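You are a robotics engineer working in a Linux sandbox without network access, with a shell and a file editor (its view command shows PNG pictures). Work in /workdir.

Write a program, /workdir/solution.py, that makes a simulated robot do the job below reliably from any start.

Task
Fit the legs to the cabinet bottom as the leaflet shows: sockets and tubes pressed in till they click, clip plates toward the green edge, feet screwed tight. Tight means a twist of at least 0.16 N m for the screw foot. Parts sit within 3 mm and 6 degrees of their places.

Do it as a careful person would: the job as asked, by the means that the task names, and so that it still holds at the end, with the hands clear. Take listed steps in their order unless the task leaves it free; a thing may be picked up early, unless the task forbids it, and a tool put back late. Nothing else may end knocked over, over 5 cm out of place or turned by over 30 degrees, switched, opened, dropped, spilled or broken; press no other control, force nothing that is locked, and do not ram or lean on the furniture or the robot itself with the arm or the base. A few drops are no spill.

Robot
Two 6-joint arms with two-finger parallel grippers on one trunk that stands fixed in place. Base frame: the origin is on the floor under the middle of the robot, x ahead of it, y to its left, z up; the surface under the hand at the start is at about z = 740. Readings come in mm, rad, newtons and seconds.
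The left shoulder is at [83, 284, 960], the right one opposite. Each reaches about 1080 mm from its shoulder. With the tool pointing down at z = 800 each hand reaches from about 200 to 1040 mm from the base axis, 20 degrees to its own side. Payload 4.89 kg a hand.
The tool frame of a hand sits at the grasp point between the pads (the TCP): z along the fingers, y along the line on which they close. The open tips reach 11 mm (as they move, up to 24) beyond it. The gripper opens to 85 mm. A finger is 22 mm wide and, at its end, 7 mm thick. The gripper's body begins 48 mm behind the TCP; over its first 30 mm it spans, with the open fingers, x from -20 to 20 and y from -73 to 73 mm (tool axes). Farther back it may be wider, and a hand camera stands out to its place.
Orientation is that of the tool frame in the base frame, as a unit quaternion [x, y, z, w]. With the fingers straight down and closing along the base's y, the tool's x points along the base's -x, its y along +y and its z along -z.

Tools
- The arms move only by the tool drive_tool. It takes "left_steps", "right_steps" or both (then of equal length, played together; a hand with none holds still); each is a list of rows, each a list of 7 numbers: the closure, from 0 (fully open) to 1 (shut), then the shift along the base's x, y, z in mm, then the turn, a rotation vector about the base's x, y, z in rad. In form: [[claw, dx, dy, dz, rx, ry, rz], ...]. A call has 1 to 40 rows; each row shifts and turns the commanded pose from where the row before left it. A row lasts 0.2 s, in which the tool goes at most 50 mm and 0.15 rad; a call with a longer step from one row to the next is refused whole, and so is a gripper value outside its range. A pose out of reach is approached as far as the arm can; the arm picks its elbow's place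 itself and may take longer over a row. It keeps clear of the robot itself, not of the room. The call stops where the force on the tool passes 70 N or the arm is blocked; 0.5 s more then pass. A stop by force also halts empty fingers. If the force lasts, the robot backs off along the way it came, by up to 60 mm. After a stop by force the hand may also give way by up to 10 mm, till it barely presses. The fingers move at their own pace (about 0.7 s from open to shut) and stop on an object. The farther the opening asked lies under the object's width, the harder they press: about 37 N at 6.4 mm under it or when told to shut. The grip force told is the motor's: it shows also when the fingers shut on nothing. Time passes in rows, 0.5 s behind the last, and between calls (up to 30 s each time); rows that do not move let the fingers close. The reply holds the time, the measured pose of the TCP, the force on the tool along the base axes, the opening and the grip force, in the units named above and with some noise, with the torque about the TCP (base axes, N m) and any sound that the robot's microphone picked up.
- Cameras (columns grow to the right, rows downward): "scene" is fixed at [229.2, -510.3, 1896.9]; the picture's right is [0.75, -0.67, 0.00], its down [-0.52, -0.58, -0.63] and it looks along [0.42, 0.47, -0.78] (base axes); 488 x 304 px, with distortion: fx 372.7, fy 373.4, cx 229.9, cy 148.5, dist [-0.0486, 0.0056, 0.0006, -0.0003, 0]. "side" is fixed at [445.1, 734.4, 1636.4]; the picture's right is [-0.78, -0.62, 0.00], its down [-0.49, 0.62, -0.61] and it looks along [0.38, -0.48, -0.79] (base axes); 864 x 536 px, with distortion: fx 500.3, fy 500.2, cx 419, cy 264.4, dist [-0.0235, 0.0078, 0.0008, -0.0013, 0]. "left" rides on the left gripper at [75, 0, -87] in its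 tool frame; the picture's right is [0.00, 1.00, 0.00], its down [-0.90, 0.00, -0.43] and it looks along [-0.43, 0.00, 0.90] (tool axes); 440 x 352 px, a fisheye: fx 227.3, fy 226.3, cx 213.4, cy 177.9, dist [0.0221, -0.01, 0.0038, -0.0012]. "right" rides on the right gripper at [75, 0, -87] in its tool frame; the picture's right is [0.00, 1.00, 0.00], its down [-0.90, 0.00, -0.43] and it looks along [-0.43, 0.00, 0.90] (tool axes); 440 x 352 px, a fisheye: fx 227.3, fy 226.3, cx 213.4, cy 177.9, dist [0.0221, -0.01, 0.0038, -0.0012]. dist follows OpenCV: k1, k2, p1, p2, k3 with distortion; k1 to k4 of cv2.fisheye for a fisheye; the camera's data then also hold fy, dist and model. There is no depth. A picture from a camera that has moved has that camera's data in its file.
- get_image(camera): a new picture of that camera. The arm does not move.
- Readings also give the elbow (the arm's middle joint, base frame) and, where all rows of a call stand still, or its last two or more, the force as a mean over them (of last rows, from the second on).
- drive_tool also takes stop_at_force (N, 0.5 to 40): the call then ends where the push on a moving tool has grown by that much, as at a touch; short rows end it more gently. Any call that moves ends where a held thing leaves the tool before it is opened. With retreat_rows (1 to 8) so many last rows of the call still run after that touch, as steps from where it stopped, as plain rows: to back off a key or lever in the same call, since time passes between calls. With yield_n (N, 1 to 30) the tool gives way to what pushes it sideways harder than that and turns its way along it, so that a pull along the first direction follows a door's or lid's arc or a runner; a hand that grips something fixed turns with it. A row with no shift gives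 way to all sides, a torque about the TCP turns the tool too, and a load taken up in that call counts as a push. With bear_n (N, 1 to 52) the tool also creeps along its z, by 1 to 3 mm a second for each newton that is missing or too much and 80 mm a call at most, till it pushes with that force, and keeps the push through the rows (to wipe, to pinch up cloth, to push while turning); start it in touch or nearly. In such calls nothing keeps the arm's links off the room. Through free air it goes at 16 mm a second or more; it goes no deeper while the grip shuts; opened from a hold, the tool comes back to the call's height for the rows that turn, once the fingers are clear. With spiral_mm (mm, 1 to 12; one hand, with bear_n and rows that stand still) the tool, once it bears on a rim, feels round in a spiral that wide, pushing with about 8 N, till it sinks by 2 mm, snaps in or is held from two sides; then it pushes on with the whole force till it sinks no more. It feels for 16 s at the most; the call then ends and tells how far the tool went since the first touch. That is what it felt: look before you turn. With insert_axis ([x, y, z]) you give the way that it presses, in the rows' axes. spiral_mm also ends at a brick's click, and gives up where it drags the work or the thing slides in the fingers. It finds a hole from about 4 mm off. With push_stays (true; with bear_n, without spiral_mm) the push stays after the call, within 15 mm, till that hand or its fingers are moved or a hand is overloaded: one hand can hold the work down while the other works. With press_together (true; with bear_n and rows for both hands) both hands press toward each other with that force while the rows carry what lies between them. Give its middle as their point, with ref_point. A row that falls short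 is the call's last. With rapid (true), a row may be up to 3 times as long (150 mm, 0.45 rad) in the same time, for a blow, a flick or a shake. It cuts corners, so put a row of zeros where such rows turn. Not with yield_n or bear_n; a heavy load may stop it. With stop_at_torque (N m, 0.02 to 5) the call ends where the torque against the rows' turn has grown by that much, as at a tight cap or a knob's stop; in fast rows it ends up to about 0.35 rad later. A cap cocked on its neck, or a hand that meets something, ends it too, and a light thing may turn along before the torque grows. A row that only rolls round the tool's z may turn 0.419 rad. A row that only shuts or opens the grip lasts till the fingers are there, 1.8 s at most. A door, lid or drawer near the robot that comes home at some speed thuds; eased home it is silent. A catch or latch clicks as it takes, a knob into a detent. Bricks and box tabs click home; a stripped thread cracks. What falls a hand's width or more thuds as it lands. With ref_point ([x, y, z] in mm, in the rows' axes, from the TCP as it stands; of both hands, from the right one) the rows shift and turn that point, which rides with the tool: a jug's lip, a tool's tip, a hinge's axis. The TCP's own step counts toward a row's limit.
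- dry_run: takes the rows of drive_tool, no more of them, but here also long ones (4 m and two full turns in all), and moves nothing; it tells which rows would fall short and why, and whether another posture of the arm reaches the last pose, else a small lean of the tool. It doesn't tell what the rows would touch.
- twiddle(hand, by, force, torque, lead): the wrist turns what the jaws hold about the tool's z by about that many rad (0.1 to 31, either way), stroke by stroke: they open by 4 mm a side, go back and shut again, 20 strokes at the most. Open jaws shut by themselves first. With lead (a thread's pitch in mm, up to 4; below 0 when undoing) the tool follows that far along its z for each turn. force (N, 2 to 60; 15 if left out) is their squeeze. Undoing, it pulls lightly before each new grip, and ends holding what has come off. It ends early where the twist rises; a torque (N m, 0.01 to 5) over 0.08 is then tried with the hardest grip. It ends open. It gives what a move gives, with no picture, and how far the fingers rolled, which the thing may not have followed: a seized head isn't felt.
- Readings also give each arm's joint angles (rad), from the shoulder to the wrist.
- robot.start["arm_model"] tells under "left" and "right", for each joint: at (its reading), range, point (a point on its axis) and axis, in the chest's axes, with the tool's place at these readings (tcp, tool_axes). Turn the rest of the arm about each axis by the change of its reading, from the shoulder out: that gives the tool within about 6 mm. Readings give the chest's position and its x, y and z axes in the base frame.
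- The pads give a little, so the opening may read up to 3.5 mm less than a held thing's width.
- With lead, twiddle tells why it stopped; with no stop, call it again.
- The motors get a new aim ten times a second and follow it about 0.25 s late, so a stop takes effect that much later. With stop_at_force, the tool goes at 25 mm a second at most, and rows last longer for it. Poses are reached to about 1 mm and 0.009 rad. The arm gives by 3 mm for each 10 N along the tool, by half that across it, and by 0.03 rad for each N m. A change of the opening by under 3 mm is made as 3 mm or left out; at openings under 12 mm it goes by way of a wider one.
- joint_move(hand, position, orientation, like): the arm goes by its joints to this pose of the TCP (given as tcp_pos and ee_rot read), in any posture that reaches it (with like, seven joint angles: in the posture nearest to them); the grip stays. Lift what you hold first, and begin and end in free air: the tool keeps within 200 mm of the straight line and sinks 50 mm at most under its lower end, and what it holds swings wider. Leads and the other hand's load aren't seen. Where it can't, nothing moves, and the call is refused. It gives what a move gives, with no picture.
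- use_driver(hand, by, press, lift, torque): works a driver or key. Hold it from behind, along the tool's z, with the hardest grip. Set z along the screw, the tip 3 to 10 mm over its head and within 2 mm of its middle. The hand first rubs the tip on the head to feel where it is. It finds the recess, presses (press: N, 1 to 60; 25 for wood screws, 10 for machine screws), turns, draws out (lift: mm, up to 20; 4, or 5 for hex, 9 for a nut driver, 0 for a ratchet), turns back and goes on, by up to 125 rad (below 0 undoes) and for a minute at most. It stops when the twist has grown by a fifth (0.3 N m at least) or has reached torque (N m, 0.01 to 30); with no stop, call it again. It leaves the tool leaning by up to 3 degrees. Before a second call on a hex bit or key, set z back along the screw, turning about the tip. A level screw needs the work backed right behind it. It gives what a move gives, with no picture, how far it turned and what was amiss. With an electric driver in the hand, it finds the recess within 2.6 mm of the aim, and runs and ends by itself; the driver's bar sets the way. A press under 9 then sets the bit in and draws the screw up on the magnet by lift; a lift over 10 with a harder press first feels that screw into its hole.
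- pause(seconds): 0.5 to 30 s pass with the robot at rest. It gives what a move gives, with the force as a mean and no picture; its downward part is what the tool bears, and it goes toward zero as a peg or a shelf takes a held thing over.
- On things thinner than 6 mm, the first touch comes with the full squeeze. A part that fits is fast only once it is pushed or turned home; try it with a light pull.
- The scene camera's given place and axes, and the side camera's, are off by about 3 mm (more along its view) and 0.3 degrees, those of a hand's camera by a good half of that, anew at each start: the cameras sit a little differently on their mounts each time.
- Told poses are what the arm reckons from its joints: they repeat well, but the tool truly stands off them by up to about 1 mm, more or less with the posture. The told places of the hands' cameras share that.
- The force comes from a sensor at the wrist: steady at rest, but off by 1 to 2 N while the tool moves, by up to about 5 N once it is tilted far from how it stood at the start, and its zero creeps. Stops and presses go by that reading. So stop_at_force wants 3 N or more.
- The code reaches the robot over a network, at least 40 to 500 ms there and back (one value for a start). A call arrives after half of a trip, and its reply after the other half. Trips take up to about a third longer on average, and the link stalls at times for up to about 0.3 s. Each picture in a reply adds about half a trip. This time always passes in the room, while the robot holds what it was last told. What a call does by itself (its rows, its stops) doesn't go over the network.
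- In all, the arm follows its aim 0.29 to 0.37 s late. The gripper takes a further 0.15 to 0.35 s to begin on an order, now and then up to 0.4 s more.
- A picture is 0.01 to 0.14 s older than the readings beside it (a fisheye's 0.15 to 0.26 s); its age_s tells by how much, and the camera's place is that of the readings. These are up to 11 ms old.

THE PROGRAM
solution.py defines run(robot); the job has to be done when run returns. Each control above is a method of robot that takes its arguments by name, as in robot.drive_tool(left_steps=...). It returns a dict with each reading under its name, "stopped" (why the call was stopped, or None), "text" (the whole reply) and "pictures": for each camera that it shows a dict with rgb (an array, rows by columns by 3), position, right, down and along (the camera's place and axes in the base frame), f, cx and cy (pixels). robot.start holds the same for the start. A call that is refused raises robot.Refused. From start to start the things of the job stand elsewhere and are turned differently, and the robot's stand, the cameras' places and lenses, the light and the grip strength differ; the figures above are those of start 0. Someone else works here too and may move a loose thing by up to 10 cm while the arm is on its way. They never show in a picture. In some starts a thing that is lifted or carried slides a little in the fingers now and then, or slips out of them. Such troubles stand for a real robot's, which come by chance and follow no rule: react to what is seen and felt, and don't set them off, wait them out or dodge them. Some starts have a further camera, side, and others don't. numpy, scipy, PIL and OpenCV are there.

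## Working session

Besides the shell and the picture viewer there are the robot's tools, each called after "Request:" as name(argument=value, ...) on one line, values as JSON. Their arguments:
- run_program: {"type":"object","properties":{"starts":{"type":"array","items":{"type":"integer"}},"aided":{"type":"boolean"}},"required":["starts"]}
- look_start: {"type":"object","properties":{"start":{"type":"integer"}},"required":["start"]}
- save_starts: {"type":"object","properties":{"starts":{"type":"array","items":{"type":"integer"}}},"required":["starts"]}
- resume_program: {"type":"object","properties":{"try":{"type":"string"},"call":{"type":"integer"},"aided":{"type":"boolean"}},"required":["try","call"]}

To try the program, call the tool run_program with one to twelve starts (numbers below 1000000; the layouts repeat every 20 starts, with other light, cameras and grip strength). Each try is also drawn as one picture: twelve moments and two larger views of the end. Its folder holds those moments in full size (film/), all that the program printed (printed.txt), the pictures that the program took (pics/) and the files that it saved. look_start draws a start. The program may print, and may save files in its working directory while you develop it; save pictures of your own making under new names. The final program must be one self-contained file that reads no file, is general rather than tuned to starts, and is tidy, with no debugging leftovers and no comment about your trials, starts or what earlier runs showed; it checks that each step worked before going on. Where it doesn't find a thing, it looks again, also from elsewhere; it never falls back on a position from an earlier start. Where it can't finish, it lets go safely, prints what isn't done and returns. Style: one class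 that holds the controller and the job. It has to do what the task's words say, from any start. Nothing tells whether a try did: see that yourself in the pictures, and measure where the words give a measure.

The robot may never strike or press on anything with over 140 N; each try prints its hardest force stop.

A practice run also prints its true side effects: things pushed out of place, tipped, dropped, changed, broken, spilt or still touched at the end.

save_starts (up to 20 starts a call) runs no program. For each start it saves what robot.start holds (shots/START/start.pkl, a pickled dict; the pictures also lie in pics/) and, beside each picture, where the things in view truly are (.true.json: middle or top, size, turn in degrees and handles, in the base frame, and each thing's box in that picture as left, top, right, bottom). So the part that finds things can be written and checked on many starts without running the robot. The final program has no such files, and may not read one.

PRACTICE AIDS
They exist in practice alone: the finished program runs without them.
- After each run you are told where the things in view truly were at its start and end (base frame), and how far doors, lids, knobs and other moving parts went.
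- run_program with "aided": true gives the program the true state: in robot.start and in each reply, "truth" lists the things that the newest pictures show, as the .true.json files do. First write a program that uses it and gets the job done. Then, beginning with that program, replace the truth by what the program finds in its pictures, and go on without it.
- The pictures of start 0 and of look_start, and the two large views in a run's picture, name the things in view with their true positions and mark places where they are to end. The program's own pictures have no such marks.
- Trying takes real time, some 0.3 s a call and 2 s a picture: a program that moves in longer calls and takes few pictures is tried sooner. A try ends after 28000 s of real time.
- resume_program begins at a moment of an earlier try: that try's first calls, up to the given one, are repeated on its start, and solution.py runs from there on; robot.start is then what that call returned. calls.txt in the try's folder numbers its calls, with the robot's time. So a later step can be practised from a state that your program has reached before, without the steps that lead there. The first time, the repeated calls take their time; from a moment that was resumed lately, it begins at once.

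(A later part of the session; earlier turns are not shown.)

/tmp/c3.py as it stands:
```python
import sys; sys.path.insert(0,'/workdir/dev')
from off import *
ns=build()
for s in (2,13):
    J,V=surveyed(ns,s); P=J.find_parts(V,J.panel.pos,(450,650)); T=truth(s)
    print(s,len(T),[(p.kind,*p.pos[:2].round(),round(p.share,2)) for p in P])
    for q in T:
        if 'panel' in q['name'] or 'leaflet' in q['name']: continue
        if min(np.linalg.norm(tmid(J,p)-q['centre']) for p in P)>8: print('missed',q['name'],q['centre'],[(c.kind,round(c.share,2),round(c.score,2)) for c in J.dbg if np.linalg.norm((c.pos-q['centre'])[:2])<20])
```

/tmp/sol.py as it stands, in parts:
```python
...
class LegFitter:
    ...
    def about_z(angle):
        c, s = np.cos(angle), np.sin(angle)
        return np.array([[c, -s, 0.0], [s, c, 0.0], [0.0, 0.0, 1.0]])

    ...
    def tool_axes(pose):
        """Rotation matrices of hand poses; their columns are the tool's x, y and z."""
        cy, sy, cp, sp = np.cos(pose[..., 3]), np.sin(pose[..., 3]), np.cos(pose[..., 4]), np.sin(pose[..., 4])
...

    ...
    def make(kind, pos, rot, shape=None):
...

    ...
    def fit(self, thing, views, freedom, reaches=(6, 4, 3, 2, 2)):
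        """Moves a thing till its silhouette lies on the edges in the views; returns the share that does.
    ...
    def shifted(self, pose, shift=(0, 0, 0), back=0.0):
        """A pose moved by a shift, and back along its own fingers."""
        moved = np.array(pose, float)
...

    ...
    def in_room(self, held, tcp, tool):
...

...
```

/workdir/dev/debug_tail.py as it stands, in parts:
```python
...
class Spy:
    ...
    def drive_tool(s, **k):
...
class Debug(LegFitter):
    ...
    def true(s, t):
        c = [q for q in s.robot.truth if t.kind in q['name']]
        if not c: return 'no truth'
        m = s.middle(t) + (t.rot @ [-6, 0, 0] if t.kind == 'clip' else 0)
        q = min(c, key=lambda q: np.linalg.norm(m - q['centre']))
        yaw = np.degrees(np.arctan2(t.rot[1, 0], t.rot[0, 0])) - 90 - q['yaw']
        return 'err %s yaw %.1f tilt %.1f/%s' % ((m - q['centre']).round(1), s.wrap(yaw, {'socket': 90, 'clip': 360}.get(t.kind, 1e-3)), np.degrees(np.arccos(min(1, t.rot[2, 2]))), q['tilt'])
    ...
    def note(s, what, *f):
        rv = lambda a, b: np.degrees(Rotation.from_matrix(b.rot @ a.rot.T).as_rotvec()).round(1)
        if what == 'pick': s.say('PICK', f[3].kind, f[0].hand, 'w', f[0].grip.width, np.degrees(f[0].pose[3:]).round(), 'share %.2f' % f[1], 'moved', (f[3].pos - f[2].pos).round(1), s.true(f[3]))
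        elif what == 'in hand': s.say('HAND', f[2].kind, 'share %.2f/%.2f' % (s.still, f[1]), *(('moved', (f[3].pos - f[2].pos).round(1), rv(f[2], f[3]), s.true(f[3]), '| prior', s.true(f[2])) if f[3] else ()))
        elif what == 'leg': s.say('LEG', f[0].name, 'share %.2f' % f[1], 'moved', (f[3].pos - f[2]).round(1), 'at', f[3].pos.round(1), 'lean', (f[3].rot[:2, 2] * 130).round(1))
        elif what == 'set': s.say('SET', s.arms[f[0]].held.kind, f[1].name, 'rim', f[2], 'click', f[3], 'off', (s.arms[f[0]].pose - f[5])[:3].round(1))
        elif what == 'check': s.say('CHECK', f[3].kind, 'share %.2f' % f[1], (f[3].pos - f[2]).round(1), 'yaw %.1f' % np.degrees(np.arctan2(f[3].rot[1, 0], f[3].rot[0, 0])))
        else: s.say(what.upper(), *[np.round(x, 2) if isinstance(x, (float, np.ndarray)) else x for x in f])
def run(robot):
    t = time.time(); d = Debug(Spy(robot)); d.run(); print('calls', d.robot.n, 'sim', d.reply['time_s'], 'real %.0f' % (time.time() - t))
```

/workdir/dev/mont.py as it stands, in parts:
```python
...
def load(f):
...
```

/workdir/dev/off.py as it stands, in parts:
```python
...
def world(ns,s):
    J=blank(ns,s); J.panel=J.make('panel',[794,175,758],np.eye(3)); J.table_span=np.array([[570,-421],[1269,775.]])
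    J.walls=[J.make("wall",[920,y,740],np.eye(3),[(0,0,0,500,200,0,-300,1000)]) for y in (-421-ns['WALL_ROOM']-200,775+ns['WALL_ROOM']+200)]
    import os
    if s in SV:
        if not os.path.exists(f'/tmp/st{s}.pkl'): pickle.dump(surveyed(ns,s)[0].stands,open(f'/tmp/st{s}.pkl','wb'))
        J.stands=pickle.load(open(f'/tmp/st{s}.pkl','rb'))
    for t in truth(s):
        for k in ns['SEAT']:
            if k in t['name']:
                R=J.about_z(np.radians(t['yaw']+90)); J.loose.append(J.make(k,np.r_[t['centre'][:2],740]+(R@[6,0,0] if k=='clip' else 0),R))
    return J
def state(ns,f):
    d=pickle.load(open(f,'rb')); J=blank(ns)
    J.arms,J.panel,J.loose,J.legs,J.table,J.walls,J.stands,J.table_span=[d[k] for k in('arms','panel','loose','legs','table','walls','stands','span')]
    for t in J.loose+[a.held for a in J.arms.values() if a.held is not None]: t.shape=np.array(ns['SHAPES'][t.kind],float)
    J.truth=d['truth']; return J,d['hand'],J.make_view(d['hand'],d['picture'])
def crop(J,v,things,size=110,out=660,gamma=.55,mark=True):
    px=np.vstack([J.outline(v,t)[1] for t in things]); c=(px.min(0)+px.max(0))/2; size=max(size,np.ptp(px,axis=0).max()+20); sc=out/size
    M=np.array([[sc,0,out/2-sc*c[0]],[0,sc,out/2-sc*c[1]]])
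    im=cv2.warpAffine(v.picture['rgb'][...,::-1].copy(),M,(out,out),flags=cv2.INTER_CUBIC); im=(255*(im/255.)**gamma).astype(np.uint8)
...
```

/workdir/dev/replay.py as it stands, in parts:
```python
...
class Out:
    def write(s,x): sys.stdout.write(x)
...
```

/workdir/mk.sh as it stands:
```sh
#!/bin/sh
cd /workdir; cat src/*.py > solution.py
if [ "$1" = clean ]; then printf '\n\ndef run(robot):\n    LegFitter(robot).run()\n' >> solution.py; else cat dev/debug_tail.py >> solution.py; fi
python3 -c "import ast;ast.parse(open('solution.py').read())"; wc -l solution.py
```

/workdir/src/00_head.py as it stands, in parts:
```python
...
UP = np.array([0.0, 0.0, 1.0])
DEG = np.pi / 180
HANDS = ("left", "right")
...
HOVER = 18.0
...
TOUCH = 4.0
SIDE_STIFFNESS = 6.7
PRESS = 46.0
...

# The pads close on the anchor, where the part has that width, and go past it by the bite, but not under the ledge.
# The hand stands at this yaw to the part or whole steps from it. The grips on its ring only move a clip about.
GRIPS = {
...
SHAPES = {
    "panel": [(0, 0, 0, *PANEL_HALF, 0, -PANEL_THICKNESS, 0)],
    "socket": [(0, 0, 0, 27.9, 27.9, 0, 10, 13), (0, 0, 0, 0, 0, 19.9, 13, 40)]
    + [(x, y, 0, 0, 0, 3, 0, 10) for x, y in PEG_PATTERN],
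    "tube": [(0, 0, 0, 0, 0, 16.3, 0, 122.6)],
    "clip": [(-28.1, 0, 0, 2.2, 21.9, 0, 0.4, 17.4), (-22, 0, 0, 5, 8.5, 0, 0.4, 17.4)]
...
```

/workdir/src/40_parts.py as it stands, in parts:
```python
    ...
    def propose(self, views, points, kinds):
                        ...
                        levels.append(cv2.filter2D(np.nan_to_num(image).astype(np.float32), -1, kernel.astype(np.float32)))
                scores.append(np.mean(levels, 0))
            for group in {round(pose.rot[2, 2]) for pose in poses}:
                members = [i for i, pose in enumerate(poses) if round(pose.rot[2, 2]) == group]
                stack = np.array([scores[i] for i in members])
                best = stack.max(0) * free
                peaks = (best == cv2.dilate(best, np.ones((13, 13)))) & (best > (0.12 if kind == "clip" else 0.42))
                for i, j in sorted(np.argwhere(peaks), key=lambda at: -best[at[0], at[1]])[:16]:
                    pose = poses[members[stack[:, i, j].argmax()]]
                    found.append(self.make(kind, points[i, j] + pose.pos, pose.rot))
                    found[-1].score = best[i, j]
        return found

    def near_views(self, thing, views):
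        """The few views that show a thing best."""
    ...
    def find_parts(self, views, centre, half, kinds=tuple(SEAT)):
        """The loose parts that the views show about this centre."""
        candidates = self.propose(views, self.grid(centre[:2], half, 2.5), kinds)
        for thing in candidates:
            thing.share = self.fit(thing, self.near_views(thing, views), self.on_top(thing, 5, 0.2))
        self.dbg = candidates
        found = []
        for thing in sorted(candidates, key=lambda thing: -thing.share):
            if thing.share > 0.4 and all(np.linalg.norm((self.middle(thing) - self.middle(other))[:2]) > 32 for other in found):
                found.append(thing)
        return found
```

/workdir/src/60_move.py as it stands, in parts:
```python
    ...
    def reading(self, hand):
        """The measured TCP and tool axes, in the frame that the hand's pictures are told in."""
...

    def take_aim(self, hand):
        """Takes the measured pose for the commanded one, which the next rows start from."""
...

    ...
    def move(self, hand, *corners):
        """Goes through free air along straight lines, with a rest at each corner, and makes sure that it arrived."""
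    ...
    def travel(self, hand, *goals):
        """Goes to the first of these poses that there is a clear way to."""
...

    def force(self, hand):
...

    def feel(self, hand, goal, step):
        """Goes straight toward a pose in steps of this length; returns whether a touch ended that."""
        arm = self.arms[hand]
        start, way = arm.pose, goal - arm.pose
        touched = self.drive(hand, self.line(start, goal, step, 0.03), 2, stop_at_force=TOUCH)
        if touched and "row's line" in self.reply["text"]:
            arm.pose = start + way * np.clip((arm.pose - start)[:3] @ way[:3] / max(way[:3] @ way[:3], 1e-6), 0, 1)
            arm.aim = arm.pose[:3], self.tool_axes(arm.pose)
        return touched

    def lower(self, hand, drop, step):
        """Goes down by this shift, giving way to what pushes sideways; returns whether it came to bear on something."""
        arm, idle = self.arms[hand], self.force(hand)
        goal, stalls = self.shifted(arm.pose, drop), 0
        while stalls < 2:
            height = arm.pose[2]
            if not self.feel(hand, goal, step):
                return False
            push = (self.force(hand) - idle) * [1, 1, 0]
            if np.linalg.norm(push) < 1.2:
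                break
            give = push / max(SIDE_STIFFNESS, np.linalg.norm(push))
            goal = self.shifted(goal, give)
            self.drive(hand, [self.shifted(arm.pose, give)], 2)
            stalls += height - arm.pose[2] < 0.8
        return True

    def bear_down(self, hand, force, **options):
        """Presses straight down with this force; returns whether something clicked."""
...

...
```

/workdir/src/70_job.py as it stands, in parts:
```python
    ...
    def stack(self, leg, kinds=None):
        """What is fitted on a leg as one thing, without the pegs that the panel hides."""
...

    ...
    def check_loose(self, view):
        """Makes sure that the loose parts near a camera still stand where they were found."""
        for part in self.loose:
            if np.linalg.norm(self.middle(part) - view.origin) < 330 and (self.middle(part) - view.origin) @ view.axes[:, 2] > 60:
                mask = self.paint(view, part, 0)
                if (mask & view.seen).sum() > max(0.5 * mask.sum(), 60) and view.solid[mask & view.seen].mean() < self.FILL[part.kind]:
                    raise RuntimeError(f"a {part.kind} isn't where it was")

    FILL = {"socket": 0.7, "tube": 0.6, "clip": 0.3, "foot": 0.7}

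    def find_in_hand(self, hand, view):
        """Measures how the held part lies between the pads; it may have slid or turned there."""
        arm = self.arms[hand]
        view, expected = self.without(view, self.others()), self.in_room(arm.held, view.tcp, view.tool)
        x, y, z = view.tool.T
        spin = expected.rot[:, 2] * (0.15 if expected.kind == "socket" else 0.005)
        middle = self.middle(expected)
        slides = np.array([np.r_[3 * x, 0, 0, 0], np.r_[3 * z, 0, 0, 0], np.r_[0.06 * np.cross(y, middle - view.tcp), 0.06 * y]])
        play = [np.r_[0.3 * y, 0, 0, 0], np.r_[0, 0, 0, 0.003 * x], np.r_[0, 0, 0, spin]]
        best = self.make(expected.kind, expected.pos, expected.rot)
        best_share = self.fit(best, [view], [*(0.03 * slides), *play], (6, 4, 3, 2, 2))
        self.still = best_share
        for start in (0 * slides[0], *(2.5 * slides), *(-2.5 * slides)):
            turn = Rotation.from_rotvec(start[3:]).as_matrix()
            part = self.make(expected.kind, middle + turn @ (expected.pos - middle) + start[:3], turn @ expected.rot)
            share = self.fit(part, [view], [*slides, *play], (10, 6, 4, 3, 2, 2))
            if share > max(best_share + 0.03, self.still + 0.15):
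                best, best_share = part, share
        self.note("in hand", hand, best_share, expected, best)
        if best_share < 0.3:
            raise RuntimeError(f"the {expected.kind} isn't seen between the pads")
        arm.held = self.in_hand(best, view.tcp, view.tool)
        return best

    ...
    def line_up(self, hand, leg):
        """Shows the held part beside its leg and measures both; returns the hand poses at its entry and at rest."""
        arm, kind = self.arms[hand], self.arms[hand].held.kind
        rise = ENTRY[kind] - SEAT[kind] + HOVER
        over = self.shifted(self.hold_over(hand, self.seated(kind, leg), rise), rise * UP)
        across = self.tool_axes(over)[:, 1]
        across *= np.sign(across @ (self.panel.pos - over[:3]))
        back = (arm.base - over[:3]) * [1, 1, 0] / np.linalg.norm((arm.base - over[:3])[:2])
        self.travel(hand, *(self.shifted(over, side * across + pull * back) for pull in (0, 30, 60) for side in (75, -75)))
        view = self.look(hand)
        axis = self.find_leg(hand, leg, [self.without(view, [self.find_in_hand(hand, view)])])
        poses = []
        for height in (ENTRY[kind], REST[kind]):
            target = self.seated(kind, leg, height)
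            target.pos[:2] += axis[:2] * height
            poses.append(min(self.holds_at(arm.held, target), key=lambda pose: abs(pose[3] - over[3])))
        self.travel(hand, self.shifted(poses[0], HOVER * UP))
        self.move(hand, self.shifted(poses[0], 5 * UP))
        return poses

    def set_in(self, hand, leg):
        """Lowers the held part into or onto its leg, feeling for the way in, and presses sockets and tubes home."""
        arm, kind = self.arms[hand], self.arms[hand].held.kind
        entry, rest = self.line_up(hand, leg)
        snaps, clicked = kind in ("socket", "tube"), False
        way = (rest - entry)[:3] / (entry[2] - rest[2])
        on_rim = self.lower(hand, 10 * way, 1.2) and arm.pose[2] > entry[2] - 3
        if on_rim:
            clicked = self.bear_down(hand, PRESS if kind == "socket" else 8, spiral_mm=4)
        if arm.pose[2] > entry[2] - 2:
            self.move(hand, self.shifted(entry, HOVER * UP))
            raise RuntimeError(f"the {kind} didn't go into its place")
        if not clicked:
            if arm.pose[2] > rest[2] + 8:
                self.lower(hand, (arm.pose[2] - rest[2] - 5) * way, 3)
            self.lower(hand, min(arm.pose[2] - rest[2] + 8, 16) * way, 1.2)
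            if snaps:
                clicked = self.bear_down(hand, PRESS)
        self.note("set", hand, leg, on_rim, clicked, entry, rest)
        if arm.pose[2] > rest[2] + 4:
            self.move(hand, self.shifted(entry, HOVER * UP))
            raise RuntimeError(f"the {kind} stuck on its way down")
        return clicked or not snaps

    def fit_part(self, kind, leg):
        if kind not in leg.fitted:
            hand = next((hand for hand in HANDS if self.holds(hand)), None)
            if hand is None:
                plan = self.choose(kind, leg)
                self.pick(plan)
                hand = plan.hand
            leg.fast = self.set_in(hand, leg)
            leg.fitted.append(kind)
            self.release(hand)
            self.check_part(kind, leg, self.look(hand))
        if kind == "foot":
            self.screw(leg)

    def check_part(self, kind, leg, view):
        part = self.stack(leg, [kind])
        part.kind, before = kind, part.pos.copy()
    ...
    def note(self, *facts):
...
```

```bash
cd /workdir && python3 - <<'E'
p='src/40_parts.py'; s=open(p).read()
old=s[s.index("                    pose = poses[members[stack[:, i, j].argmax()]]"):s.index("        return found\n\n    def near_views")]
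s=s.replace(old,'''                    pose = poses[members[stack[:, i, j].argmax()]]
                    found += [self.make(kind, points[i, j] + pose.pos, self.about_z(turn * DEG) @ pose.rot)
                              for turn in ((0, 30, 60) if kind == "socket" else (0,))]
''')
s=s.replace('''            if thing.share > 0.4 and all(''','''            if thing.share > LEAST_SHARE[thing.kind] and all(''')
open(p,'w').write(s)

p='src/00_head.py'; s=open(p).read()
s=s.replace('''
# The pads close on''','''CLIP_BORE = 17.0
CLIP_TIP = 14 * DEG

# How much of a part's outline has to lie on edges, and how much of it has to look solid, for it to count as seen.
LEAST_SHARE = {"socket": 0.4, "tube": 0.4, "clip": 0.33, "foot": 0.4}
LEAST_FILL = {"socket": 0.7, "tube": 0.6, "clip": 0.3, "foot": 0.7}

# The pads close on''')
open(p,'w').write(s)

p='src/60_move.py'; s=open(p).read()
s=s.replace('''    def feel(self, hand, goal, step):
        """Goes straight toward a pose in steps of this length; returns whether a touch ended that."""''','''    def feel(self, hand, goal, step, touch=TOUCH, **options):
        """Goes straight toward a pose in steps of this length; returns whether a touch ended that."""''')
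s=s.replace("stop_at_force=TOUCH)","stop_at_force=touch, **options)")
s=s.replace('''    def lower(self, hand, drop, step):''','''    def lower(self, hand, drop, step, touch=TOUCH):''')
s=s.replace("if not self.feel(hand, goal, step):","if not self.feel(hand, goal, step, touch):")
open(p,'w').write(s)

p='src/70_job.py'; s=open(p).read()
s=s.replace("self.FILL[part.kind]","LEAST_FILL[part.kind]").replace('''    FILL = {"socket": 0.7, "tube": 0.6, "clip": 0.3, "foot": 0.7}

''','')
old=s[s.index("        best = self.make(expected.kind, expected.pos, expected.rot)"):s.index('        self.note("in hand"')]
s=s.replace(old,'''        best, best_share = expected, -1.0
        for start in (0 * slides[0], *(2.5 * slides), *(-2.5 * slides)):
            turn = Rotation.from_rotvec(start[3:]).as_matrix()
            part = self.make(expected.kind, middle + turn @ (expected.pos - middle) + start[:3], turn @ expected.rot)
            share = self.fit(part, [view], [*slides, *play], (10, 6, 4, 3, 2, 2))
            if share > best_share + 0.03:
                best, best_share = part, share
''')
old=s[s.index("    def set_in(self"):s.index("    def fit_part")]
s=s.replace(old,'''    def set_in(self, hand, leg):
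        """Lowers the held socket, tube or foot into its leg, feeling for the way in, and presses it home if it clicks."""
        arm, kind = self.arms[hand], self.arms[hand].held.kind
        entry, rest = self.line_up(hand, leg)
        self.move(hand, self.shifted(entry, 5 * UP))
        way = (rest - entry)[:3] / (entry[2] - rest[2])
        on_rim, clicked = self.lower(hand, 10 * way, 1.2), False
        if on_rim:
            self.bear_down(hand, 10)
        if arm.pose[2] > entry[2] - 3.5:
            clicked = self.bear_down(hand, PRESS if kind == "socket" else 10, spiral_mm=4)
        if arm.pose[2] > entry[2] - 2.5 and not clicked:
            self.move(hand, self.shifted(entry, HOVER * UP))
            raise RuntimeError(f"the {kind} didn't go into its place")
        if arm.pose[2] > rest[2] + 8 and not clicked:
            self.lower(hand, (arm.pose[2] - rest[2] - 5) * way, 3)
        if arm.pose[2] > rest[2] + 1.5 and not clicked:
            self.lower(hand, min(arm.pose[2] - rest[2] + 8, 16) * way, 1.2)
        clicked = clicked or self.bear_down(hand, 10 if kind == "foot" else PRESS)
        self.note("set", hand, leg, on_rim, clicked, entry, rest)
        if arm.pose[2] > rest[2] + 4 and not clicked:
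            self.move(hand, self.shifted(entry, HOVER * UP))
            raise RuntimeError(f"the {kind} stuck on its way down")

    def slide_on(self, hand, leg):
        """Hooks the held clip over its tube plate side first, levels it and slides it down onto the socket."""
        arm = self.arms[hand]
        entry, rest = self.line_up(hand, leg)
        clip = self.in_room(arm.held, entry[:3], self.tool_axes(entry))
        ahead, across = clip.rot[:, 0], self.tool_axes(entry)[:, 1]
        heel, tip = clip.pos - CLIP_BORE * ahead, CLIP_TIP * np.sign(np.cross(across, UP) @ ahead)
        tipped = np.r_[heel + Rotation.from_rotvec(-tip * across).apply(entry[:3] - heel), entry[3], entry[4] + tip]
        self.move(hand, self.shifted(tipped, 8 * UP - 3 * ahead))
        idle = self.force(hand)
        if self.feel(hand, self.shifted(tipped, -3 * UP - 3 * ahead), 1, 3) and arm.pose[2] > tipped[2] - 1:
            self.move(hand, self.shifted(entry, HOVER * UP))
            raise RuntimeError("the clip met the end of its tube")
        self.feel(hand, self.shifted(arm.pose, 6.5 * ahead), 0.5, 3)
        give = (self.force(hand) - idle) * [1, 1, 0] / SIDE_STIFFNESS - 0.5 * ahead
        shift = self.reading(hand)[0] - tipped[:3] + give
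        self.note("hook", shift, give)
        self.feel(hand, self.shifted(entry, shift - 3 * UP), 1, 6)
        way = (rest - entry)[:3] / (entry[2] - rest[2])
        self.lower(hand, (arm.pose[2] - rest[2] - 4) * way, 3, 6)
        self.note("set", hand, leg, False, False, entry, rest)
        if arm.pose[2] > entry[2] - 15:
            self.move(hand, self.shifted(entry, HOVER * UP))
            raise RuntimeError("the clip didn't go over its tube")
        self.lower(hand, 8 * way, 1)

''')
s=s.replace('''        self.travel(hand, self.shifted(poses[0], HOVER * UP))
        self.move(hand, self.shifted(poses[0], 5 * UP))
''','''        self.travel(hand, self.shifted(poses[0], HOVER * UP))
''')
s=s.replace("            leg.fast = self.set_in(hand, leg)\n","            (self.slide_on if kind == \"clip\" else self.set_in)(hand, leg)\n")
open(p,'w').write(s)

p='dev/debug_tail.py'; s=open(p).read()
s=s.replace("'share %.2f/%.2f' % (s.still, f[1])","'share %.2f' % f[1]").replace("t.rot @ [-6, 0, 0]","t.rot @ [-6.7, 0, 0]")
s=s.replace("def run(robot):\n    t = time.time(); d = Debug(Spy(robot)); d.run()","""import os
def resumed(robot, d):
    if robot.start['time_s'] < 1: return
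    st = pickle.load(open(open('/workdir/dev/resume.txt').read().strip(), 'rb'))
    for k in ('panel', 'loose', 'legs', 'table', 'walls', 'stands'): setattr(d, k, st[k])
    d.table_span, d.surveyed = st['span'], True
    for h in HANDS:
        for k, v in vars(st['arms'][h]).items(): setattr(d.arms[h], k, v)
        d.take_aim(h)
    for t in d.loose + [a.held for a in d.arms.values() if a.held is not None]: t.shape = np.array(SHAPES[t.kind], float)
    d.first_look = lambda: None; real = d.survey
    def skip(*a): d.survey = real
    d.survey = skip
def run(robot):
    t = time.time(); d = Debug(Spy(robot))
    if robot.start['time_s'] > 1: robot.start.setdefault('arm_model', None)
    resumed(robot, d); d.run()""")
open(p,'w').write(s)
E
./mk.sh; head -3 runs/011_start0/calls.txt; sed -n '200,204p' runs/011_start0/calls.txt | cut -c1-200; grep -n -A3 '^202 CHECK' runs/011_start0/calls.log | cut -c1-150; python3 /tmp/c3.py | cut -c1-100; ls runs/011_start0/*.pkl | tail -8
```

```text
1337 solution.py
1 1.5 s drive_tool
2 5.5 s drive_tool
3 5.9 s get_image
200 484.9 s drive_tool
201 486.8 s drive_tool
202 487.1 s get_image
203 491.3 s drive_tool
204 495.9 s drive_tool
195:202 CHECK tube share 0.56 [-0.1  0.   1. ] yaw 0.3
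196-203 491.3 r 14  [502.9, -153.2, 1040.5] [-0.1 -0.1 -0.1] F [-0.1, 0.5, -0.4] T -0.02 w 51.8 0.1 
197-204 495.9 l 18  [924.3, 529.9, 921.3] [  1.6 -15.1  -0.2] F [0.2, -0.4, -0.2] T 0.0 w 51.2 0.2 
198-205 497.9 l 3  [924.3, 529.9, 921.4] [  1.6 -15.1  -0.2] F [0.2, -0.2, -0.2] T -0.01 w 70.1 0.0 
2 14 [('socket', np.float64(758.0), np.float64(-242.0), 0.91), ('socket', np.float64(770.0), np.floa
13 15 [('foot', np.float64(639.0), np.float64(-155.0), 0.92), ('foot', np.float64(652.0), np.float64
runs/011_start0/look0184.pkl
runs/011_start0/look0186.pkl
runs/011_start0/look0192.pkl
runs/011_start0/look0202.pkl
runs/011_start0/look0206.pkl
runs/011_start0/look0208.pkl
runs/011_start0/look0214.pkl
runs/011_start0/look0222.pkl
```

```bash
cd /workdir && python3 - <<'E'
p='dev/debug_tail.py'; s=open(p).read()
old=s[s.index("    t = time.time(); d = Debug(Spy(robot))"):s.index("; print('calls'")]
s=s.replace(old,"""    t = time.time(); spy = Spy(robot)
    if robot.start['time_s'] > 1: spy.start = pickle.load(open('/workdir/shots/0/start.pkl', 'rb'))
    d = Debug(spy); d.reply = robot.start; resumed(robot, d); d.run()""")
open(p,'w').write(s)
E
./mk.sh; echo /workdir/runs/011_start0/look0202.pkl > dev/resume.txt
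```

```text
1337 solution.py
```

Request:
resume_program(try="011_start0", call=201, aided=true)

```text
start 0: the program crashed; ended at 875 s after 112 calls; force stops 0; side effects: none; picture: runs/012_start0/film.png
truly, at the start (base frame, mm): kickboard clip middle [968.0, 532.0, 749.0], turned -88.0 degrees; kickboard clip middle [864.0, -144.0, 749.0], turned -79.0 degrees; peg socket middle [774.0, 475.0, 760.0], turned -91.0 degrees; leg tube middle [971.0, 435.0, 802.0], turned -89.0 degrees; screw foot middle [684.0, 480.0, 760.0], turned -69.0 degrees; peg socket middle [767.0, -133.0, 760.0], turned -99.0 degrees; leg tube middle [940.0, -131.0, 802.0], turned -124.0 degrees; screw foot middle [658.0, -148.0, 760.0], turned -100.0 degrees; peg socket middle [758.0, 618.0, 760.0], turned -83.0 degrees; leg tube middle [843.0, 612.0, 802.0], turned -128.0 degrees; screw foot middle [668.0, 584.0, 760.0], turned -74.0 degrees; peg socket middle [765.0, -257.0, 760.0], turned -101.0 degrees; leg tube middle [852.0, -272.0, 802.0], turned -93.0 degrees; screw foot middle [648.0, -256.0, 760.0], turned -88.0 degrees; cabinet bottom panel middle [794.0, 175.0, 749.0], turned -90.0 degrees
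truly, at the end (base frame, mm): kickboard clip middle [708.0, 362.0, 797.0], turned -90.0 degrees; kickboard clip middle [706.0, -18.0, 797.0], turned -90.0 degrees; peg socket middle [878.0, 361.0, 768.0], turned -90.0 degrees; leg tube middle [878.0, 361.0, 826.0], turned -90.0 degrees; screw foot middle [878.0, 361.0, 888.0], turned -53.0 degrees; peg socket middle [876.0, -19.0, 768.0], turned -90.0 degrees; leg tube middle [876.0, -19.0, 826.0], turned -114.0 degrees; screw foot middle [658.0, -148.0, 760.0], turned -100.0 degrees; peg socket middle [714.0, 362.0, 768.0], turned -90.0 degrees; leg tube middle [714.0, 362.0, 826.0], turned -128.0 degrees; screw foot middle [668.0, 584.0, 760.0], turned -74.0 degrees; peg socket middle [712.0, -18.0, 768.0], turned 0.0 degrees; leg tube middle [712.0, -18.0, 826.0], turned -23.0 degrees; screw foot middle [648.0, -256.0, 760.0], turned -88.0 degrees; cabinet bottom panel middle [794.0, 172.0, 749.0], turned -90.0 degrees; leg leaflet middle [1112.0, 121.0, 873.0], turned -90.0 degrees
~~~~^^^^^
  File "solution.py", line 1223, in screw
    raise RuntimeError(f"the fingers met the {leg.name} foot")
RuntimeError: the fingers met the rear left foot

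During handling of the above exception, another exception occurred:

Traceback (most recent call last):
  File "solution.py", line 1337, in run
    d = Debug(spy); d.reply = robot.start; resumed(robot, d); d.run(); print('calls', d.robot.n, 'sim', d.reply['time_s'], 'real %.0f' % (time.time() - t))
                                                              ~~~~~^^
  File "solution.py", line 1278, in run
    self.recover(attempt)
    ~~~~~~~~~~~~^^^^^^^^^
  File "solution.py", line 1312, in recover
    s.say('SETBACK', traceback.format_exc().strip().split('\n')[-1]); print('  at call', s.robot.n); super().recover(*a)
                                                                                                     ~~~~~~~~~~~~~~~^^^^
  File "solution.py", line 1260, in recover
    self.survey(((0, 0), (-60, 60), (60, 40), (-90, -80))[attempt % 4])
    ~~~~~~~~~~~^^^^^^^^^^^^^^^^^^^^^^^^^^^^^^^^^^^^^^^^^^^^^^^^^^^^^^^^
  File "solution.py", line 1310, in survey
    super().survey(*a); s.say('SURVEY', s.panel.pos.round(1), s.table_span.round().ravel(), [(p.kind[0], *p.pos[:2].round().astype(int).tolist(), round(p.share, 2)) for p in s.loose])
    ~~~~~~~~~~~~~~^^^^
  File "solution.py", line 919, in survey
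    own = [self.look_from(hand, np.r_[self.panel.pos + self.panel.rot @ pose[:3], pose[3] + yaw, pose[4]])
           ~~~~~~~~~~~~~~^^^^^^^^^^^^^^^^^^^^^^^^^^^^^^^^^^^^^^^^^^^^^^^^^^^^^^^^^^^^^^^^^^^^^^^^^^^^^^^^^
  File "solution.py", line 892, in look_from
    self.travel(hand, *(self.shifted(pose, pull * inward) for pull in (0, 0.1, 0.2, 0.35, 0.5)), self.arms[hand].pose)
    ~~~~~~~~~~~^^^^^^^^^^^^^^^^^^^^^^^^^^^^^^^^^^^^^^^^^^^^^^^^^^^^^^^^^^^^^^^^^^^^^^^^^^^^^^^^^^^^^^^^^^^^^^^^^^^^^^^
  File "solution.py", line 817, in travel
    return self.move(hand, *corners)
           ~~~~~~~~~^^^^^^^^^^^^^^^^
  File "solution.py", line 802, in move
    if self.drive(hand, poses + [start]):
       ~~~~~~~~~~^^^^^^^^^^^^^^^^^^^^^^^
  File "solution.py", line 783, in drive
    raise RuntimeError(f"the {hand} hand fell short of a pose")
RuntimeError: the left hand fell short of a pose
```

```bash
cd /workdir && cut -c1-215 runs/012_start0/calls.log
```

```text
1 490.8 r 14  [503.2, -153.1, 1040.2] [-0.2  0.1 -0.2] F [0.1, 0.3, 0.0] T -0.03 w 51.8 0.2 
2 495.4 l 18  [923.8, 531.2, 921.4] [  1.8 -14.9   0.1] F [0.4, 0.2, -0.1] T -0.02 w 51.2 0.1 
3 497.5 l 3  [923.8, 531.3, 921.5] [  1.8 -14.9   0.1] F [0.3, 0.3, 0.0] T -0.02 w 70.1 0.0 
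5 500.1 l 5  [923.8, 530.0, 834.0] [  1.8 -14.9   0.1] F [-0.4, 0.2, 0.0] T -0.02 w 70.1 0.0 
6 PICK clip left w 44 [ 2. 15.] share 0.82 moved [ 0.7 -0.   0.2] err [ 1.6 -0.3  0.6] yaw -0.6 tilt 0.0/0
7 502.6 l 4  [929.0, 531.4, 820.0] [  1.3 -15.1   0.1] F [0.1, 0.0, 0.1] T -0.01 w 70.1 0.0 
8 506.8 l 16 {'stop_at_force': 4.0} [942.8, 531.1, 766.3] [  1.3 -15.1   0.1] F [-0.5, -0.5, -0.3] T 0.01 w 70.1 0.1 
9 509.7 l 3  [942.8, 531.1, 766.5] [  1.3 -15.1   0.1] F [0.0, -0.3, -0.3] T 0.0 w 44.2 36.8 
10 511.5 l 4  [942.8, 531.1, 791.5] [  1.3 -15.1   0.1] F [0.3, 0.0, -0.8] T -0.02 w 44.2 37.3 
11 516.2 l 18  [677.8, 287.5, 932.3] [ -0.1 -15.2  -0.1] F [-0.1, 0.5, -0.2] T -0.03 w 44.2 36.4 
12 HAND clip share 0.81 moved [0.6 0.1 0.7] [-0.  -0.4  0.1] err [ 1.3 -0.7  1.2] yaw -0.9 tilt 0.4/0 | prior err [ 0.7 -0.9  0.6] yaw -1.0 tilt 0.1/0
12 LEG front left share 0.87 moved [ 2.4 -0.8  0.1] at [714.6 361.4 758.4] lean [ 0.1 -0. ]
13 519.6 l 8  [680.0, 361.3, 932.3] [ -0.1 -14.5   0. ] F [-0.2, -0.6, -0.1] T 0.01 w 44.2 36.6 
14 521.6 l 5  [671.8, 361.5, 917.0] [ -0.5 -28.9   0. ] F [-0.3, -0.3, -0.3] T 0.01 w 44.2 36.3 
15 525.2 l 13 {'stop_at_force': 3} [671.7, 361.8, 905.9] [ -0.5 -28.9   0. ] F [0.0, -0.6, 0.2] T 0.04 w 44.2 36.9 
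16 528.6 l 16 {'stop_at_force': 3} [676.8, 362.0, 906.2] [ -0.5 -28.9   0. ] F [-1.0, -0.6, -0.1] T 0.02 w 44.2 36.6 ["stopped in row 12 (left hand): the force on the tool changed by as much as was asked; the comman
16 HOOK [ 1.13  0.18 -2.79] [-0.6  -0.04  0.  ]
17 531.8 l 11 {'stop_at_force': 6} [681.8, 361.8, 907.5] [ -0.5 -14.6   0.1] F [-0.2, -0.1, -0.6] T -0.01 w 44.2 37.2 
18 539.4 l 33 {'stop_at_force': 6} [682.2, 361.9, 817.9] [ -0.5 -14.6   0.1] F [0.1, -0.1, -0.3] T 0.0 w 44.2 36.8 
18 SET clip front left rim False click False off [1.1 0.2 4. ]
19 541.9 l 11 {'stop_at_force': 4.0} [682.1, 361.8, 814.6] [ -0.5 -14.7   0.1] F [-0.3, 0.0, 0.9] T -0.02 w 44.2 36.8 ["stopped in row 8 (left hand): the force on the tool changed by as much as was asked; the comman
20 544.0 l 3  [682.1, 361.8, 814.6] [ -0.4 -14.7   0. ] F [-0.4, 0.3, -0.1] T -0.03 w 62.7 0.0 
21 546.0 l 5  [669.4, 361.8, 862.5] [ -0.4 -14.7   0. ] F [0.1, -0.1, -0.6] T -0.02 w 62.7 0.0 
22 CHECK clip share 0.35 [0.4 0.1 1.3] yaw 0.2
23 550.7 l 15  [504.9, 496.0, 1040.6] [-0.1  0.1 -0.3] F [0.2, 0.4, -0.1] T -0.02 w 62.7 0.0 
24 555.0 r 16  [821.3, -153.5, 920.3] [ 11.  -14.9  -0. ] F [-0.1, -0.3, -0.2] T -0.01 w 51.8 0.1 
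25 557.2 r 3  [821.3, -153.5, 920.4] [ 11.  -14.9  -0. ] F [0.0, -0.1, -0.3] T -0.02 w 70.1 0.0 
27 559.8 r 5  [821.1, -153.0, 833.5] [ 11.  -14.9  -0. ] F [-0.1, -0.8, -0.1] T 0.03 w 70.1 0.0 
28 PICK clip right w 44 [11. 15.] share 0.83 moved [0.4 0.3 0.2] err [0.  0.1 1.1] yaw 0.2 tilt 0.0/0
29 562.3 r 4  [825.4, -151.2, 818.9] [ 11.  -14.9  -0. ] F [0.3, -0.8, -0.5] T 0.0 w 70.1 0.0 
30 566.5 r 16 {'stop_at_force': 4.0} [839.5, -148.9, 765.9] [ 11.  -14.9  -0. ] F [0.0, -0.5, -0.3] T -0.01 w 70.1 0.0 
31 569.0 r 3  [839.5, -148.9, 766.1] [ 11.1 -14.9  -0.1] F [-0.5, -0.7, -0.3] T 0.01 w 44.2 36.7 
32 570.8 r 4  [839.3, -148.9, 790.6] [ 11.1 -14.9  -0.1] F [0.1, -0.8, -0.8] T 0.01 w 44.2 36.6 
33 574.9 r 15  [682.0, 56.3, 931.3] [ -0.1 -15.1   0.1] F [-0.3, -0.7, -0.9] T 0.0 w 44.2 36.2 
34 HAND clip share 0.82 moved [ 0.6 -0.1  0.3] [ 0.  -0.9 -0. ] err [0.4 0.7 1.3] yaw 0.0 tilt 0.9/0 | prior err [-0.1  0.7  1.1] yaw 0.0 tilt 0.2/0
34 LEG front right share 0.86 moved [-1.5  0.5 -0. ] at [712.1 -18.1 758.7] lean [-0.3  0.3]
35 578.2 r 8  [679.7, -18.4, 931.8] [ -0.1 -13.9   0.1] F [-0.5, 0.4, -0.8] T -0.03 w 44.2 37.0 
36 580.2 r 5  [671.2, -17.4, 917.6] [ -0.5 -27.8  -0. ] F [0.3, -1.2, -0.4] T 0.05 w 44.2 36.5 
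37 583.9 r 13 {'stop_at_force': 3} [671.1, -17.8, 906.1] [ -0.5 -27.8  -0. ] F [0.4, -1.1, -0.4] T 0.07 w 44.2 36.2 
38 587.5 r 15 {'stop_at_force': 3} [676.2, -17.7, 906.1] [ -0.5 -27.8  -0. ] F [-1.6, -0.3, -0.7] T 0.02 w 44.2 36.3 ["stopped in row 14 (right hand): the force on the tool changed by as much as was asked; the comma
38 HOOK [ 1.3   0.19 -3.23] [-0.78  0.14 -0.  ]
39 590.7 r 11 {'stop_at_force': 6} [681.5, -17.6, 906.9] [ -0.6 -14.   -0.2] F [-0.2, -0.4, -0.9] T -0.01 w 44.2 36.5 
40 598.2 r 32 {'stop_at_force': 6} [681.5, -17.8, 816.8] [ -0.6 -14.   -0.2] F [-0.4, -0.3, -0.3] T -0.02 w 44.2 36.8 
40 SET clip front right rim False click False off [1.3 0.2 4. ]
41 600.3 r 11 {'stop_at_force': 4.0} [681.3, -17.5, 814.9] [ -0.4 -14.1  -0.2] F [-0.6, -0.2, 1.2] T -0.01 w 44.2 35.9 ["stopped in row 6 (right hand): the force on the tool changed by as much as was asked; the comm
42 602.4 r 3  [681.3, -17.5, 814.9] [ -0.4 -14.   -0.2] F [-0.6, -1.0, 0.2] T 0.01 w 62.7 0.2 
43 604.4 r 5  [670.0, -17.7, 863.3] [ -0.5 -13.4  -0.1] F [0.0, -0.1, -1.0] T -0.04 w 62.7 0.1 
44 CHECK clip share 0.33 [0.2 0.2 0.7] yaw -0.5
45 612.2 r 15  [504.8, -153.1, 1039.8] [-0.5  0.2 -0.1] F [-0.2, 0.2, -0.3] T -0.04 w 62.7 0.1 
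46 615.9 l 13  [682.7, 478.8, 920.5] [-0.1  0.1 -0.3] F [-0.3, 0.3, 0.4] T -0.01 w 62.7 0.0 
47 617.9 l 3  [682.7, 478.8, 920.5] [-0.1  0.1 -0.3] F [-0.4, 0.3, 0.6] T -0.01 w 82.9 0.1 
49 620.5 l 5  [683.0, 478.8, 849.1] [-0.1  0.1 -0.3] F [0.0, 0.1, -0.1] T 0.0 w 82.9 0.1 
50 PICK foot left w 56 [0. 0.] share 0.72 moved [ 0.8  0.  -0.1] err [ 0.4 -1.1 -0.6] yaw -0.0 tilt 0.0/0
51 623.0 l 4  [683.9, 479.6, 834.3] [-0.1 -0.2  0. ] F [0.2, 0.0, 0.5] T 0.0 w 82.9 0.1 
52 627.2 l 16 {'stop_at_force': 4.0} [683.4, 478.9, 779.7] [-0.1 -0.2  0. ] F [0.0, 1.1, 0.5] T 0.01 w 82.9 0.0 
53 630.1 l 3  [683.4, 478.9, 780.0] [-0.1 -0.2  0. ] F [-0.5, 1.3, 3.0] T 0.01 w 55.7 36.8 
54 632.0 l 4  [683.8, 479.1, 804.3] [-0.1 -0.2  0.1] F [-0.2, 0.3, -0.7] T -0.03 w 55.7 36.9 
55 636.2 l 16  [875.7, 286.4, 947.3] [-0.1 -0.2  0. ] F [-0.8, 0.5, -0.5] T 0.0 w 55.7 36.9 
56 HAND foot share 0.83 moved [ 0.2 -0.   0.2] [ 0.   1.8 -0. ] err [ 1.3 -0.8 -0.1] yaw -0.0 tilt 2.0/0 | prior err [ 0.5 -0.7 -0.3] yaw 0.0 tilt 0.2/0
56 LEG rear left share 0.89 moved [ 0.9 -0.9  0. ] at [878.  360.6 758.4] lean [ 0.4 -0.2]
57 639.5 l 8  [876.1, 360.7, 947.0] [-0.1 -1.8 -0.2] F [0.1, 0.3, -0.3] T -0.01 w 55.7 35.5 
58 641.3 l 4  [876.1, 360.5, 933.9] [-0.1 -2.1  0.2] F [0.2, 0.4, -0.4] T 0.0 w 55.7 35.8 
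59 644.6 l 11 {'stop_at_force': 4.0} [876.4, 360.5, 923.7] [-0.1 -2.1  0.2] F [-0.1, 0.6, -0.2] T -0.01 w 55.7 35.3 
60 646.5 l 12 {'stop_at_force': 4.0} [876.5, 360.7, 919.9] [-0.1 -1.9  0. ] F [0.3, 1.3, -2.4] T -0.01 w 55.0 35.0 ["stopped in row 5 (left hand): the force on the tool changed by as much as was asked; the commanded
61 649.5 l 10 {'bear_n': 10} [876.5, 360.7, 919.9] [-0.1 -2.2  0. ] F [-2.2, 1.1, 11.3] T 0.01 w 55.0 35.7 
61 SET foot rear left rim False click False off [ 0.6  0.  -0.8]
62 652.0 l 3  [876.5, 360.7, 919.9] [-0.1 -2.2  0. ] F [0.3, 1.0, -0.3] T -0.01 w 73.6 0.0 
63 654.0 l 5  [873.6, 360.6, 962.8] [-0.1 -2.2  0. ] F [-0.4, 0.7, -0.5] T -0.04 w 73.6 0.0 
64 655.9 l 4  [875.0, 360.6, 970.2] [-0.1 -2.2  0. ] F [-0.4, 0.0, -0.2] T -0.03 w 73.6 0.0 
65 CHECK foot share 0.73 [ 0.3 -0.6 10.5] yaw -0.7
66 658.1 l 3  [875.0, 360.6, 970.2] [-0.1 -2.2  0. ] F [0.0, 0.2, -0.4] T -0.03 w 73.6 0.0 
67 664.1 l 25  [879.0, 361.0, 955.3] [ 1.297e+02  2.000e-01 -1.000e-01] F [-0.5, 0.7, 0.5] T -0.01 w 73.6 0.0 
68 667.4 l 11 {'stop_at_force': 4.0} [878.3, 361.2, 920.2] [ 1.297e+02  2.000e-01 -1.000e-01] F [-0.1, 0.7, -0.1] T 0.0 w 73.6 0.0 
69 670.2 l 3  [877.0, 360.4, 920.7] [129.6   0.2   0.2] F [-2.2, -1.2, 1.6] T 0.0 w 55.7 36.5 
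70 680.5 l 40 {'stop_at_torque': 0.1} [878.2, 361.4, 919.3] [-70.    0.3   0.1] F [-2.8, 2.0, 0.1] T 0.03 w 55.7 36.8 
71 683.5 l 10 {'stop_at_torque': 0.1} [878.6, 361.4, 919.0] [-1.102e+02  3.000e-01  1.000e-01] F [-0.2, 0.7, 0.0] T 0.0 w 55.7 36.8 
71 STROKE left 4.19 [-2.1 -1.9  1.7] [-0.1  0.   0.1] 0.0 False
71 TIGHT left 4.19 0.0
72 685.5 l 3  [878.6, 361.4, 919.1] [-1.102e+02  3.000e-01  1.000e-01] F [-0.6, 0.6, 0.0] T 0.0 w 73.9 0.0 
73 694.6 l 40  [878.1, 360.5, 919.1] [89.6  0.1  0.1] F [-0.4, 0.1, -0.3] T -0.01 w 73.9 0.2 
74 697.6 l 10  [878.1, 360.5, 919.3] [1.298e+02 0.000e+00 1.000e-01] F [0.0, 0.1, -0.9] T -0.02 w 73.9 0.2 
75 699.2 l 3 {'stop_at_force': 4.0} [878.1, 360.5, 919.3] [1.297e+02 0.000e+00 1.000e-01] F [0.0, 0.2, -0.9] T -0.01 w 73.9 0.1 
76 702.1 l 3  [878.3, 360.8, 920.7] [1.298e+02 0.000e+00 1.000e-01] F [0.8, 0.9, 2.2] T -0.02 w 55.7 36.8 
77 716.4 l 40 {'stop_at_torque': 0.1} [878.1, 361.0, 918.9] [-70.4  -0.    0.2] F [0.3, 0.6, 0.0] T 0.02 w 55.7 36.7 
78 719.4 l 10 {'stop_at_torque': 0.1} [878.2, 361.0, 918.6] [-1.101e+02  1.000e-01  1.000e-01] F [0.4, 0.2, 0.1] T 0.01 w 55.7 37.3 
78 STROKE left 8.38 [0.8 0.7 3.1] [0.4 0.  1. ] 0.02 False
78 TIGHT left 8.38 0.02
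79 721.9 l 3  [878.2, 361.0, 918.6] [-1.101e+02  1.000e-01  1.000e-01] F [0.3, 0.1, -0.1] T -0.01 w 74.9 0.2 
80 730.9 l 40  [878.3, 360.7, 918.7] [89.7  0.   0. ] F [0.0, 0.4, -0.3] T -0.01 w 74.9 0.1 
81 733.9 l 10  [878.3, 360.6, 918.9] [ 1.296e+02  1.000e-01 -0.000e+00] F [0.1, 1.2, -0.4] T 0.0 w 74.9 0.1 
82 735.6 l 3 {'stop_at_force': 4.0} [878.3, 360.6, 920.1] [ 1.294e+02  1.000e-01 -0.000e+00] F [0.4, 1.2, -0.2] T 0.0 w 74.9 0.1 
83 737.8 l 3  [878.3, 360.6, 920.4] [ 1.294e+02  1.000e-01 -0.000e+00] F [0.3, 1.0, 2.4] T 0.01 w 55.0 37.0 
84 746.8 l 40 {'stop_at_torque': 0.1} [878.1, 361.2, 918.3] [-70.5   0.1  -0.2] F [0.2, 0.1, -0.6] T 0.03 w 55.0 36.7 
85 750.0 l 10 {'stop_at_torque': 0.1} [878.3, 361.1, 918.0] [-1.102e+02  1.000e-01 -3.000e-01] F [0.2, 0.5, -0.4] T 0.01 w 55.0 36.5 
85 STROKE left 12.57 [-0.1 -0.2  2.6] [-0.2 -0.7 -0.2] 0.01 False
85 TIGHT left 12.57 0.01
86 752.0 l 3  [878.3, 361.1, 918.0] [-1.102e+02  1.000e-01 -2.000e-01] F [-0.1, 0.4, -0.3] T 0.0 w 74.9 0.0 
87 761.0 l 40  [878.1, 360.9, 918.4] [89.7  0.1 -0.1] F [0.2, 0.0, -0.2] T -0.01 w 74.9 0.0 
88 764.1 l 10  [878.1, 360.8, 918.4] [ 1.296e+02  1.000e-01 -0.000e+00] F [-0.4, 0.5, 0.1] T -0.01 w 74.9 0.0 
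89 765.7 l 3 {'stop_at_force': 4.0} [878.0, 360.7, 919.7] [ 1.296e+02  1.000e-01 -0.000e+00] F [0.0, 0.9, -0.1] T -0.03 w 74.9 0.0 
90 768.4 l 3  [878.1, 360.8, 920.0] [ 1.296e+02  2.000e-01 -1.000e-01] F [0.0, 0.8, -0.3] T -0.02 w 56.0 36.4 
91 780.2 l 40 {'stop_at_torque': 0.1} [878.3, 360.7, 918.2] [-70.5   0.1  -0.1] F [-0.1, 0.4, -0.2] T 0.02 w 56.0 36.8 
92 783.2 l 10 {'stop_at_torque': 0.1} [878.3, 360.7, 917.9] [-110.2    0.2   -0. ] F [0.5, 0.8, 0.1] T 0.0 w 56.0 36.2 
92 STROKE left 16.76 [ 0.  -0.1 -0.2] [ 0.5 -0.1  0.2] 0.03 False
92 TIGHT left 16.76 0.03
93 785.5 l 3  [878.4, 360.7, 918.5] [-110.2    0.2   -0. ] F [0.4, 0.2, 0.1] T -0.01 w 74.2 0.1 
94 794.5 l 40  [878.5, 360.3, 918.5] [89.8  0.1  0.1] F [-0.1, 0.2, -0.1] T -0.03 w 74.2 0.1 
95 797.6 l 10  [878.5, 360.3, 918.6] [1.294e+02 1.000e-01 2.000e-01] F [0.0, 0.3, -0.3] T -0.02 w 74.2 0.1 
96 799.2 l 3 {'stop_at_force': 4.0} [878.5, 360.5, 919.8] [1.294e+02 1.000e-01 2.000e-01] F [-0.3, 0.3, -0.5] T -0.03 w 74.2 0.1 
97 802.1 l 3  [878.6, 360.5, 920.0] [1.294e+02 0.000e+00 1.000e-01] F [-0.4, 0.3, 1.9] T -0.02 w 55.7 36.5 
98 816.3 l 40 {'stop_at_torque': 0.1} [878.0, 361.3, 918.2] [-70.    0.1   0.2] F [0.4, 0.5, -0.1] T 0.02 w 55.7 36.8 
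99 819.3 l 10 {'stop_at_torque': 0.1} [878.3, 361.3, 917.9] [-1.104e+02  1.000e-01  2.000e-01] F [0.0, 0.3, -0.5] T 0.0 w 55.7 36.2 
99 STROKE left 20.94 [-0.1  0.   2.4] [0.3 0.  0. ] 0.03 False
99 TIGHT left 20.94 0.03
100 821.3 l 3  [878.3, 361.3, 917.9] [-1.104e+02  1.000e-01  2.000e-01] F [-0.4, 0.3, -0.4] T -0.01 w 74.2 0.2 
101 830.4 l 40  [878.4, 361.1, 918.3] [89.5  0.2  0.1] F [0.1, 0.2, -0.5] T -0.01 w 74.2 0.0 
102 833.4 l 10  [878.3, 361.0, 918.3] [129.7   0.2   0.2] F [-0.1, 0.0, -0.4] T -0.03 w 74.2 0.0 
103 835.1 l 3 {'stop_at_force': 4.0} [878.3, 360.9, 919.4] [129.7   0.2   0.2] F [-0.1, 0.3, -1.1] T -0.03 w 74.2 0.2 
104 837.9 l 3  [878.2, 360.8, 919.5] [129.6   0.3   0.3] F [0.0, -0.1, -0.8] T -0.03 w 55.7 36.6 
105 851.1 l 40 {'stop_at_torque': 0.1} [878.1, 361.0, 917.9] [-70.2   0.1   0.2] F [0.1, 0.2, 0.3] T 0.02 w 55.7 37.0 
106 853.2 l 10 {'stop_at_torque': 0.1} [878.1, 361.0, 917.7] [-91.    0.1   0.2] F [0.1, 0.5, -0.2] T -0.14 w 55.7 37.2 ['stopped in row 6 (left hand): the torque grew by the amount asked; the commanded pose is now 
106 STROKE left 18.52 [ 0.1 -0.4  0.3] [0.2 0.2 0.9] -0.11 True
106 TIGHT left 18.52 -0.11
107 855.6 l 3  [878.1, 361.0, 917.7] [-90.3   0.1   0.2] F [0.2, 0.6, -0.2] T -0.01 w 73.9 0.0 
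108 857.0 l 2  [878.1, 360.9, 917.7] [-90.3   0.1   0.2] F [0.2, 0.7, 0.1] T -0.01 w 73.9 0.1 
109 866.0 l 40 {'stop_at_force': 4.0} [878.1, 360.6, 914.3] [-1.59e+02  1.00e-01  2.00e-01] F [0.0, 0.1, -0.2] T -0.01 w 73.9 0.1 
110 870.9 l 40 {'stop_at_force': 4.0} [879.1, 351.0, 912.8] [-171.2    0.3   -2.2] F [-0.1, 2.6, 0.0] T -0.01 w 74.2 0.4 ["stopped in row 20 (left hand): the force on the tool changed by as much as was asked; the co
110 SETBACK RuntimeError: the fingers met the rear left foot
111 873.1 l 3  [879.1, 350.8, 912.8] [-171.2    0.3   -1.9] F [0.3, 1.1, -0.7] T -0.02 w 85.1 0.2 
112 875.3 l 31  [878.5, 350.1, 1030.1] [-171.2    0.3   -1.9] F [-0.2, 0.8, -0.9] T -0.03 w 85.1 0.2 ['left hand out of reach, approached as far as the arm can: row 6 (row 6: joint 6 at its end (1 is at the shoulder
```

```bash
cd /workdir && cat > solution.py <<'E'
import numpy as np
from scipy.spatial.transform import Rotation as R
def run(robot):
    def go(row,n):
        a=robot.drive_tool(left_steps=[[0.]+[0.]*6]*4)
        b=robot.drive_tool(left_steps=[[0.]+row]*n+[[0.]+[0.]*6]*4)
        print(row,n,'asked',(np.array(row)*n).round(4),'got',(np.array(b['left_tcp_pos'])-a['left_tcp_pos']).round(1),(R.from_quat(b['left_ee_rot'])*R.from_quat(a['left_ee_rot']).inv()).as_rotvec().round(4),'q',b['left_joint angles'][0],b['left_joint angles'][6])
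    go([.04,.06,.14,0,0,0],36)
    go([.26,.549,1.04,0,0,0],36)
    go([0,0,0,.0004,.0006,.0014],36)
    go([1,0,0,.0024,-.0046,.0104],36)
    go([0,0,0,0,0,0],1)
    go([0,0,0,0,0,0],1)
    go([20,0,0,0,0,0],1)
    go([-20,0,0,0,0,0],1)
    go([0,20,-10,0,0,0],1)
    go([0,-20,10,0,0,0],1)
E
```

```text
(no output)
```

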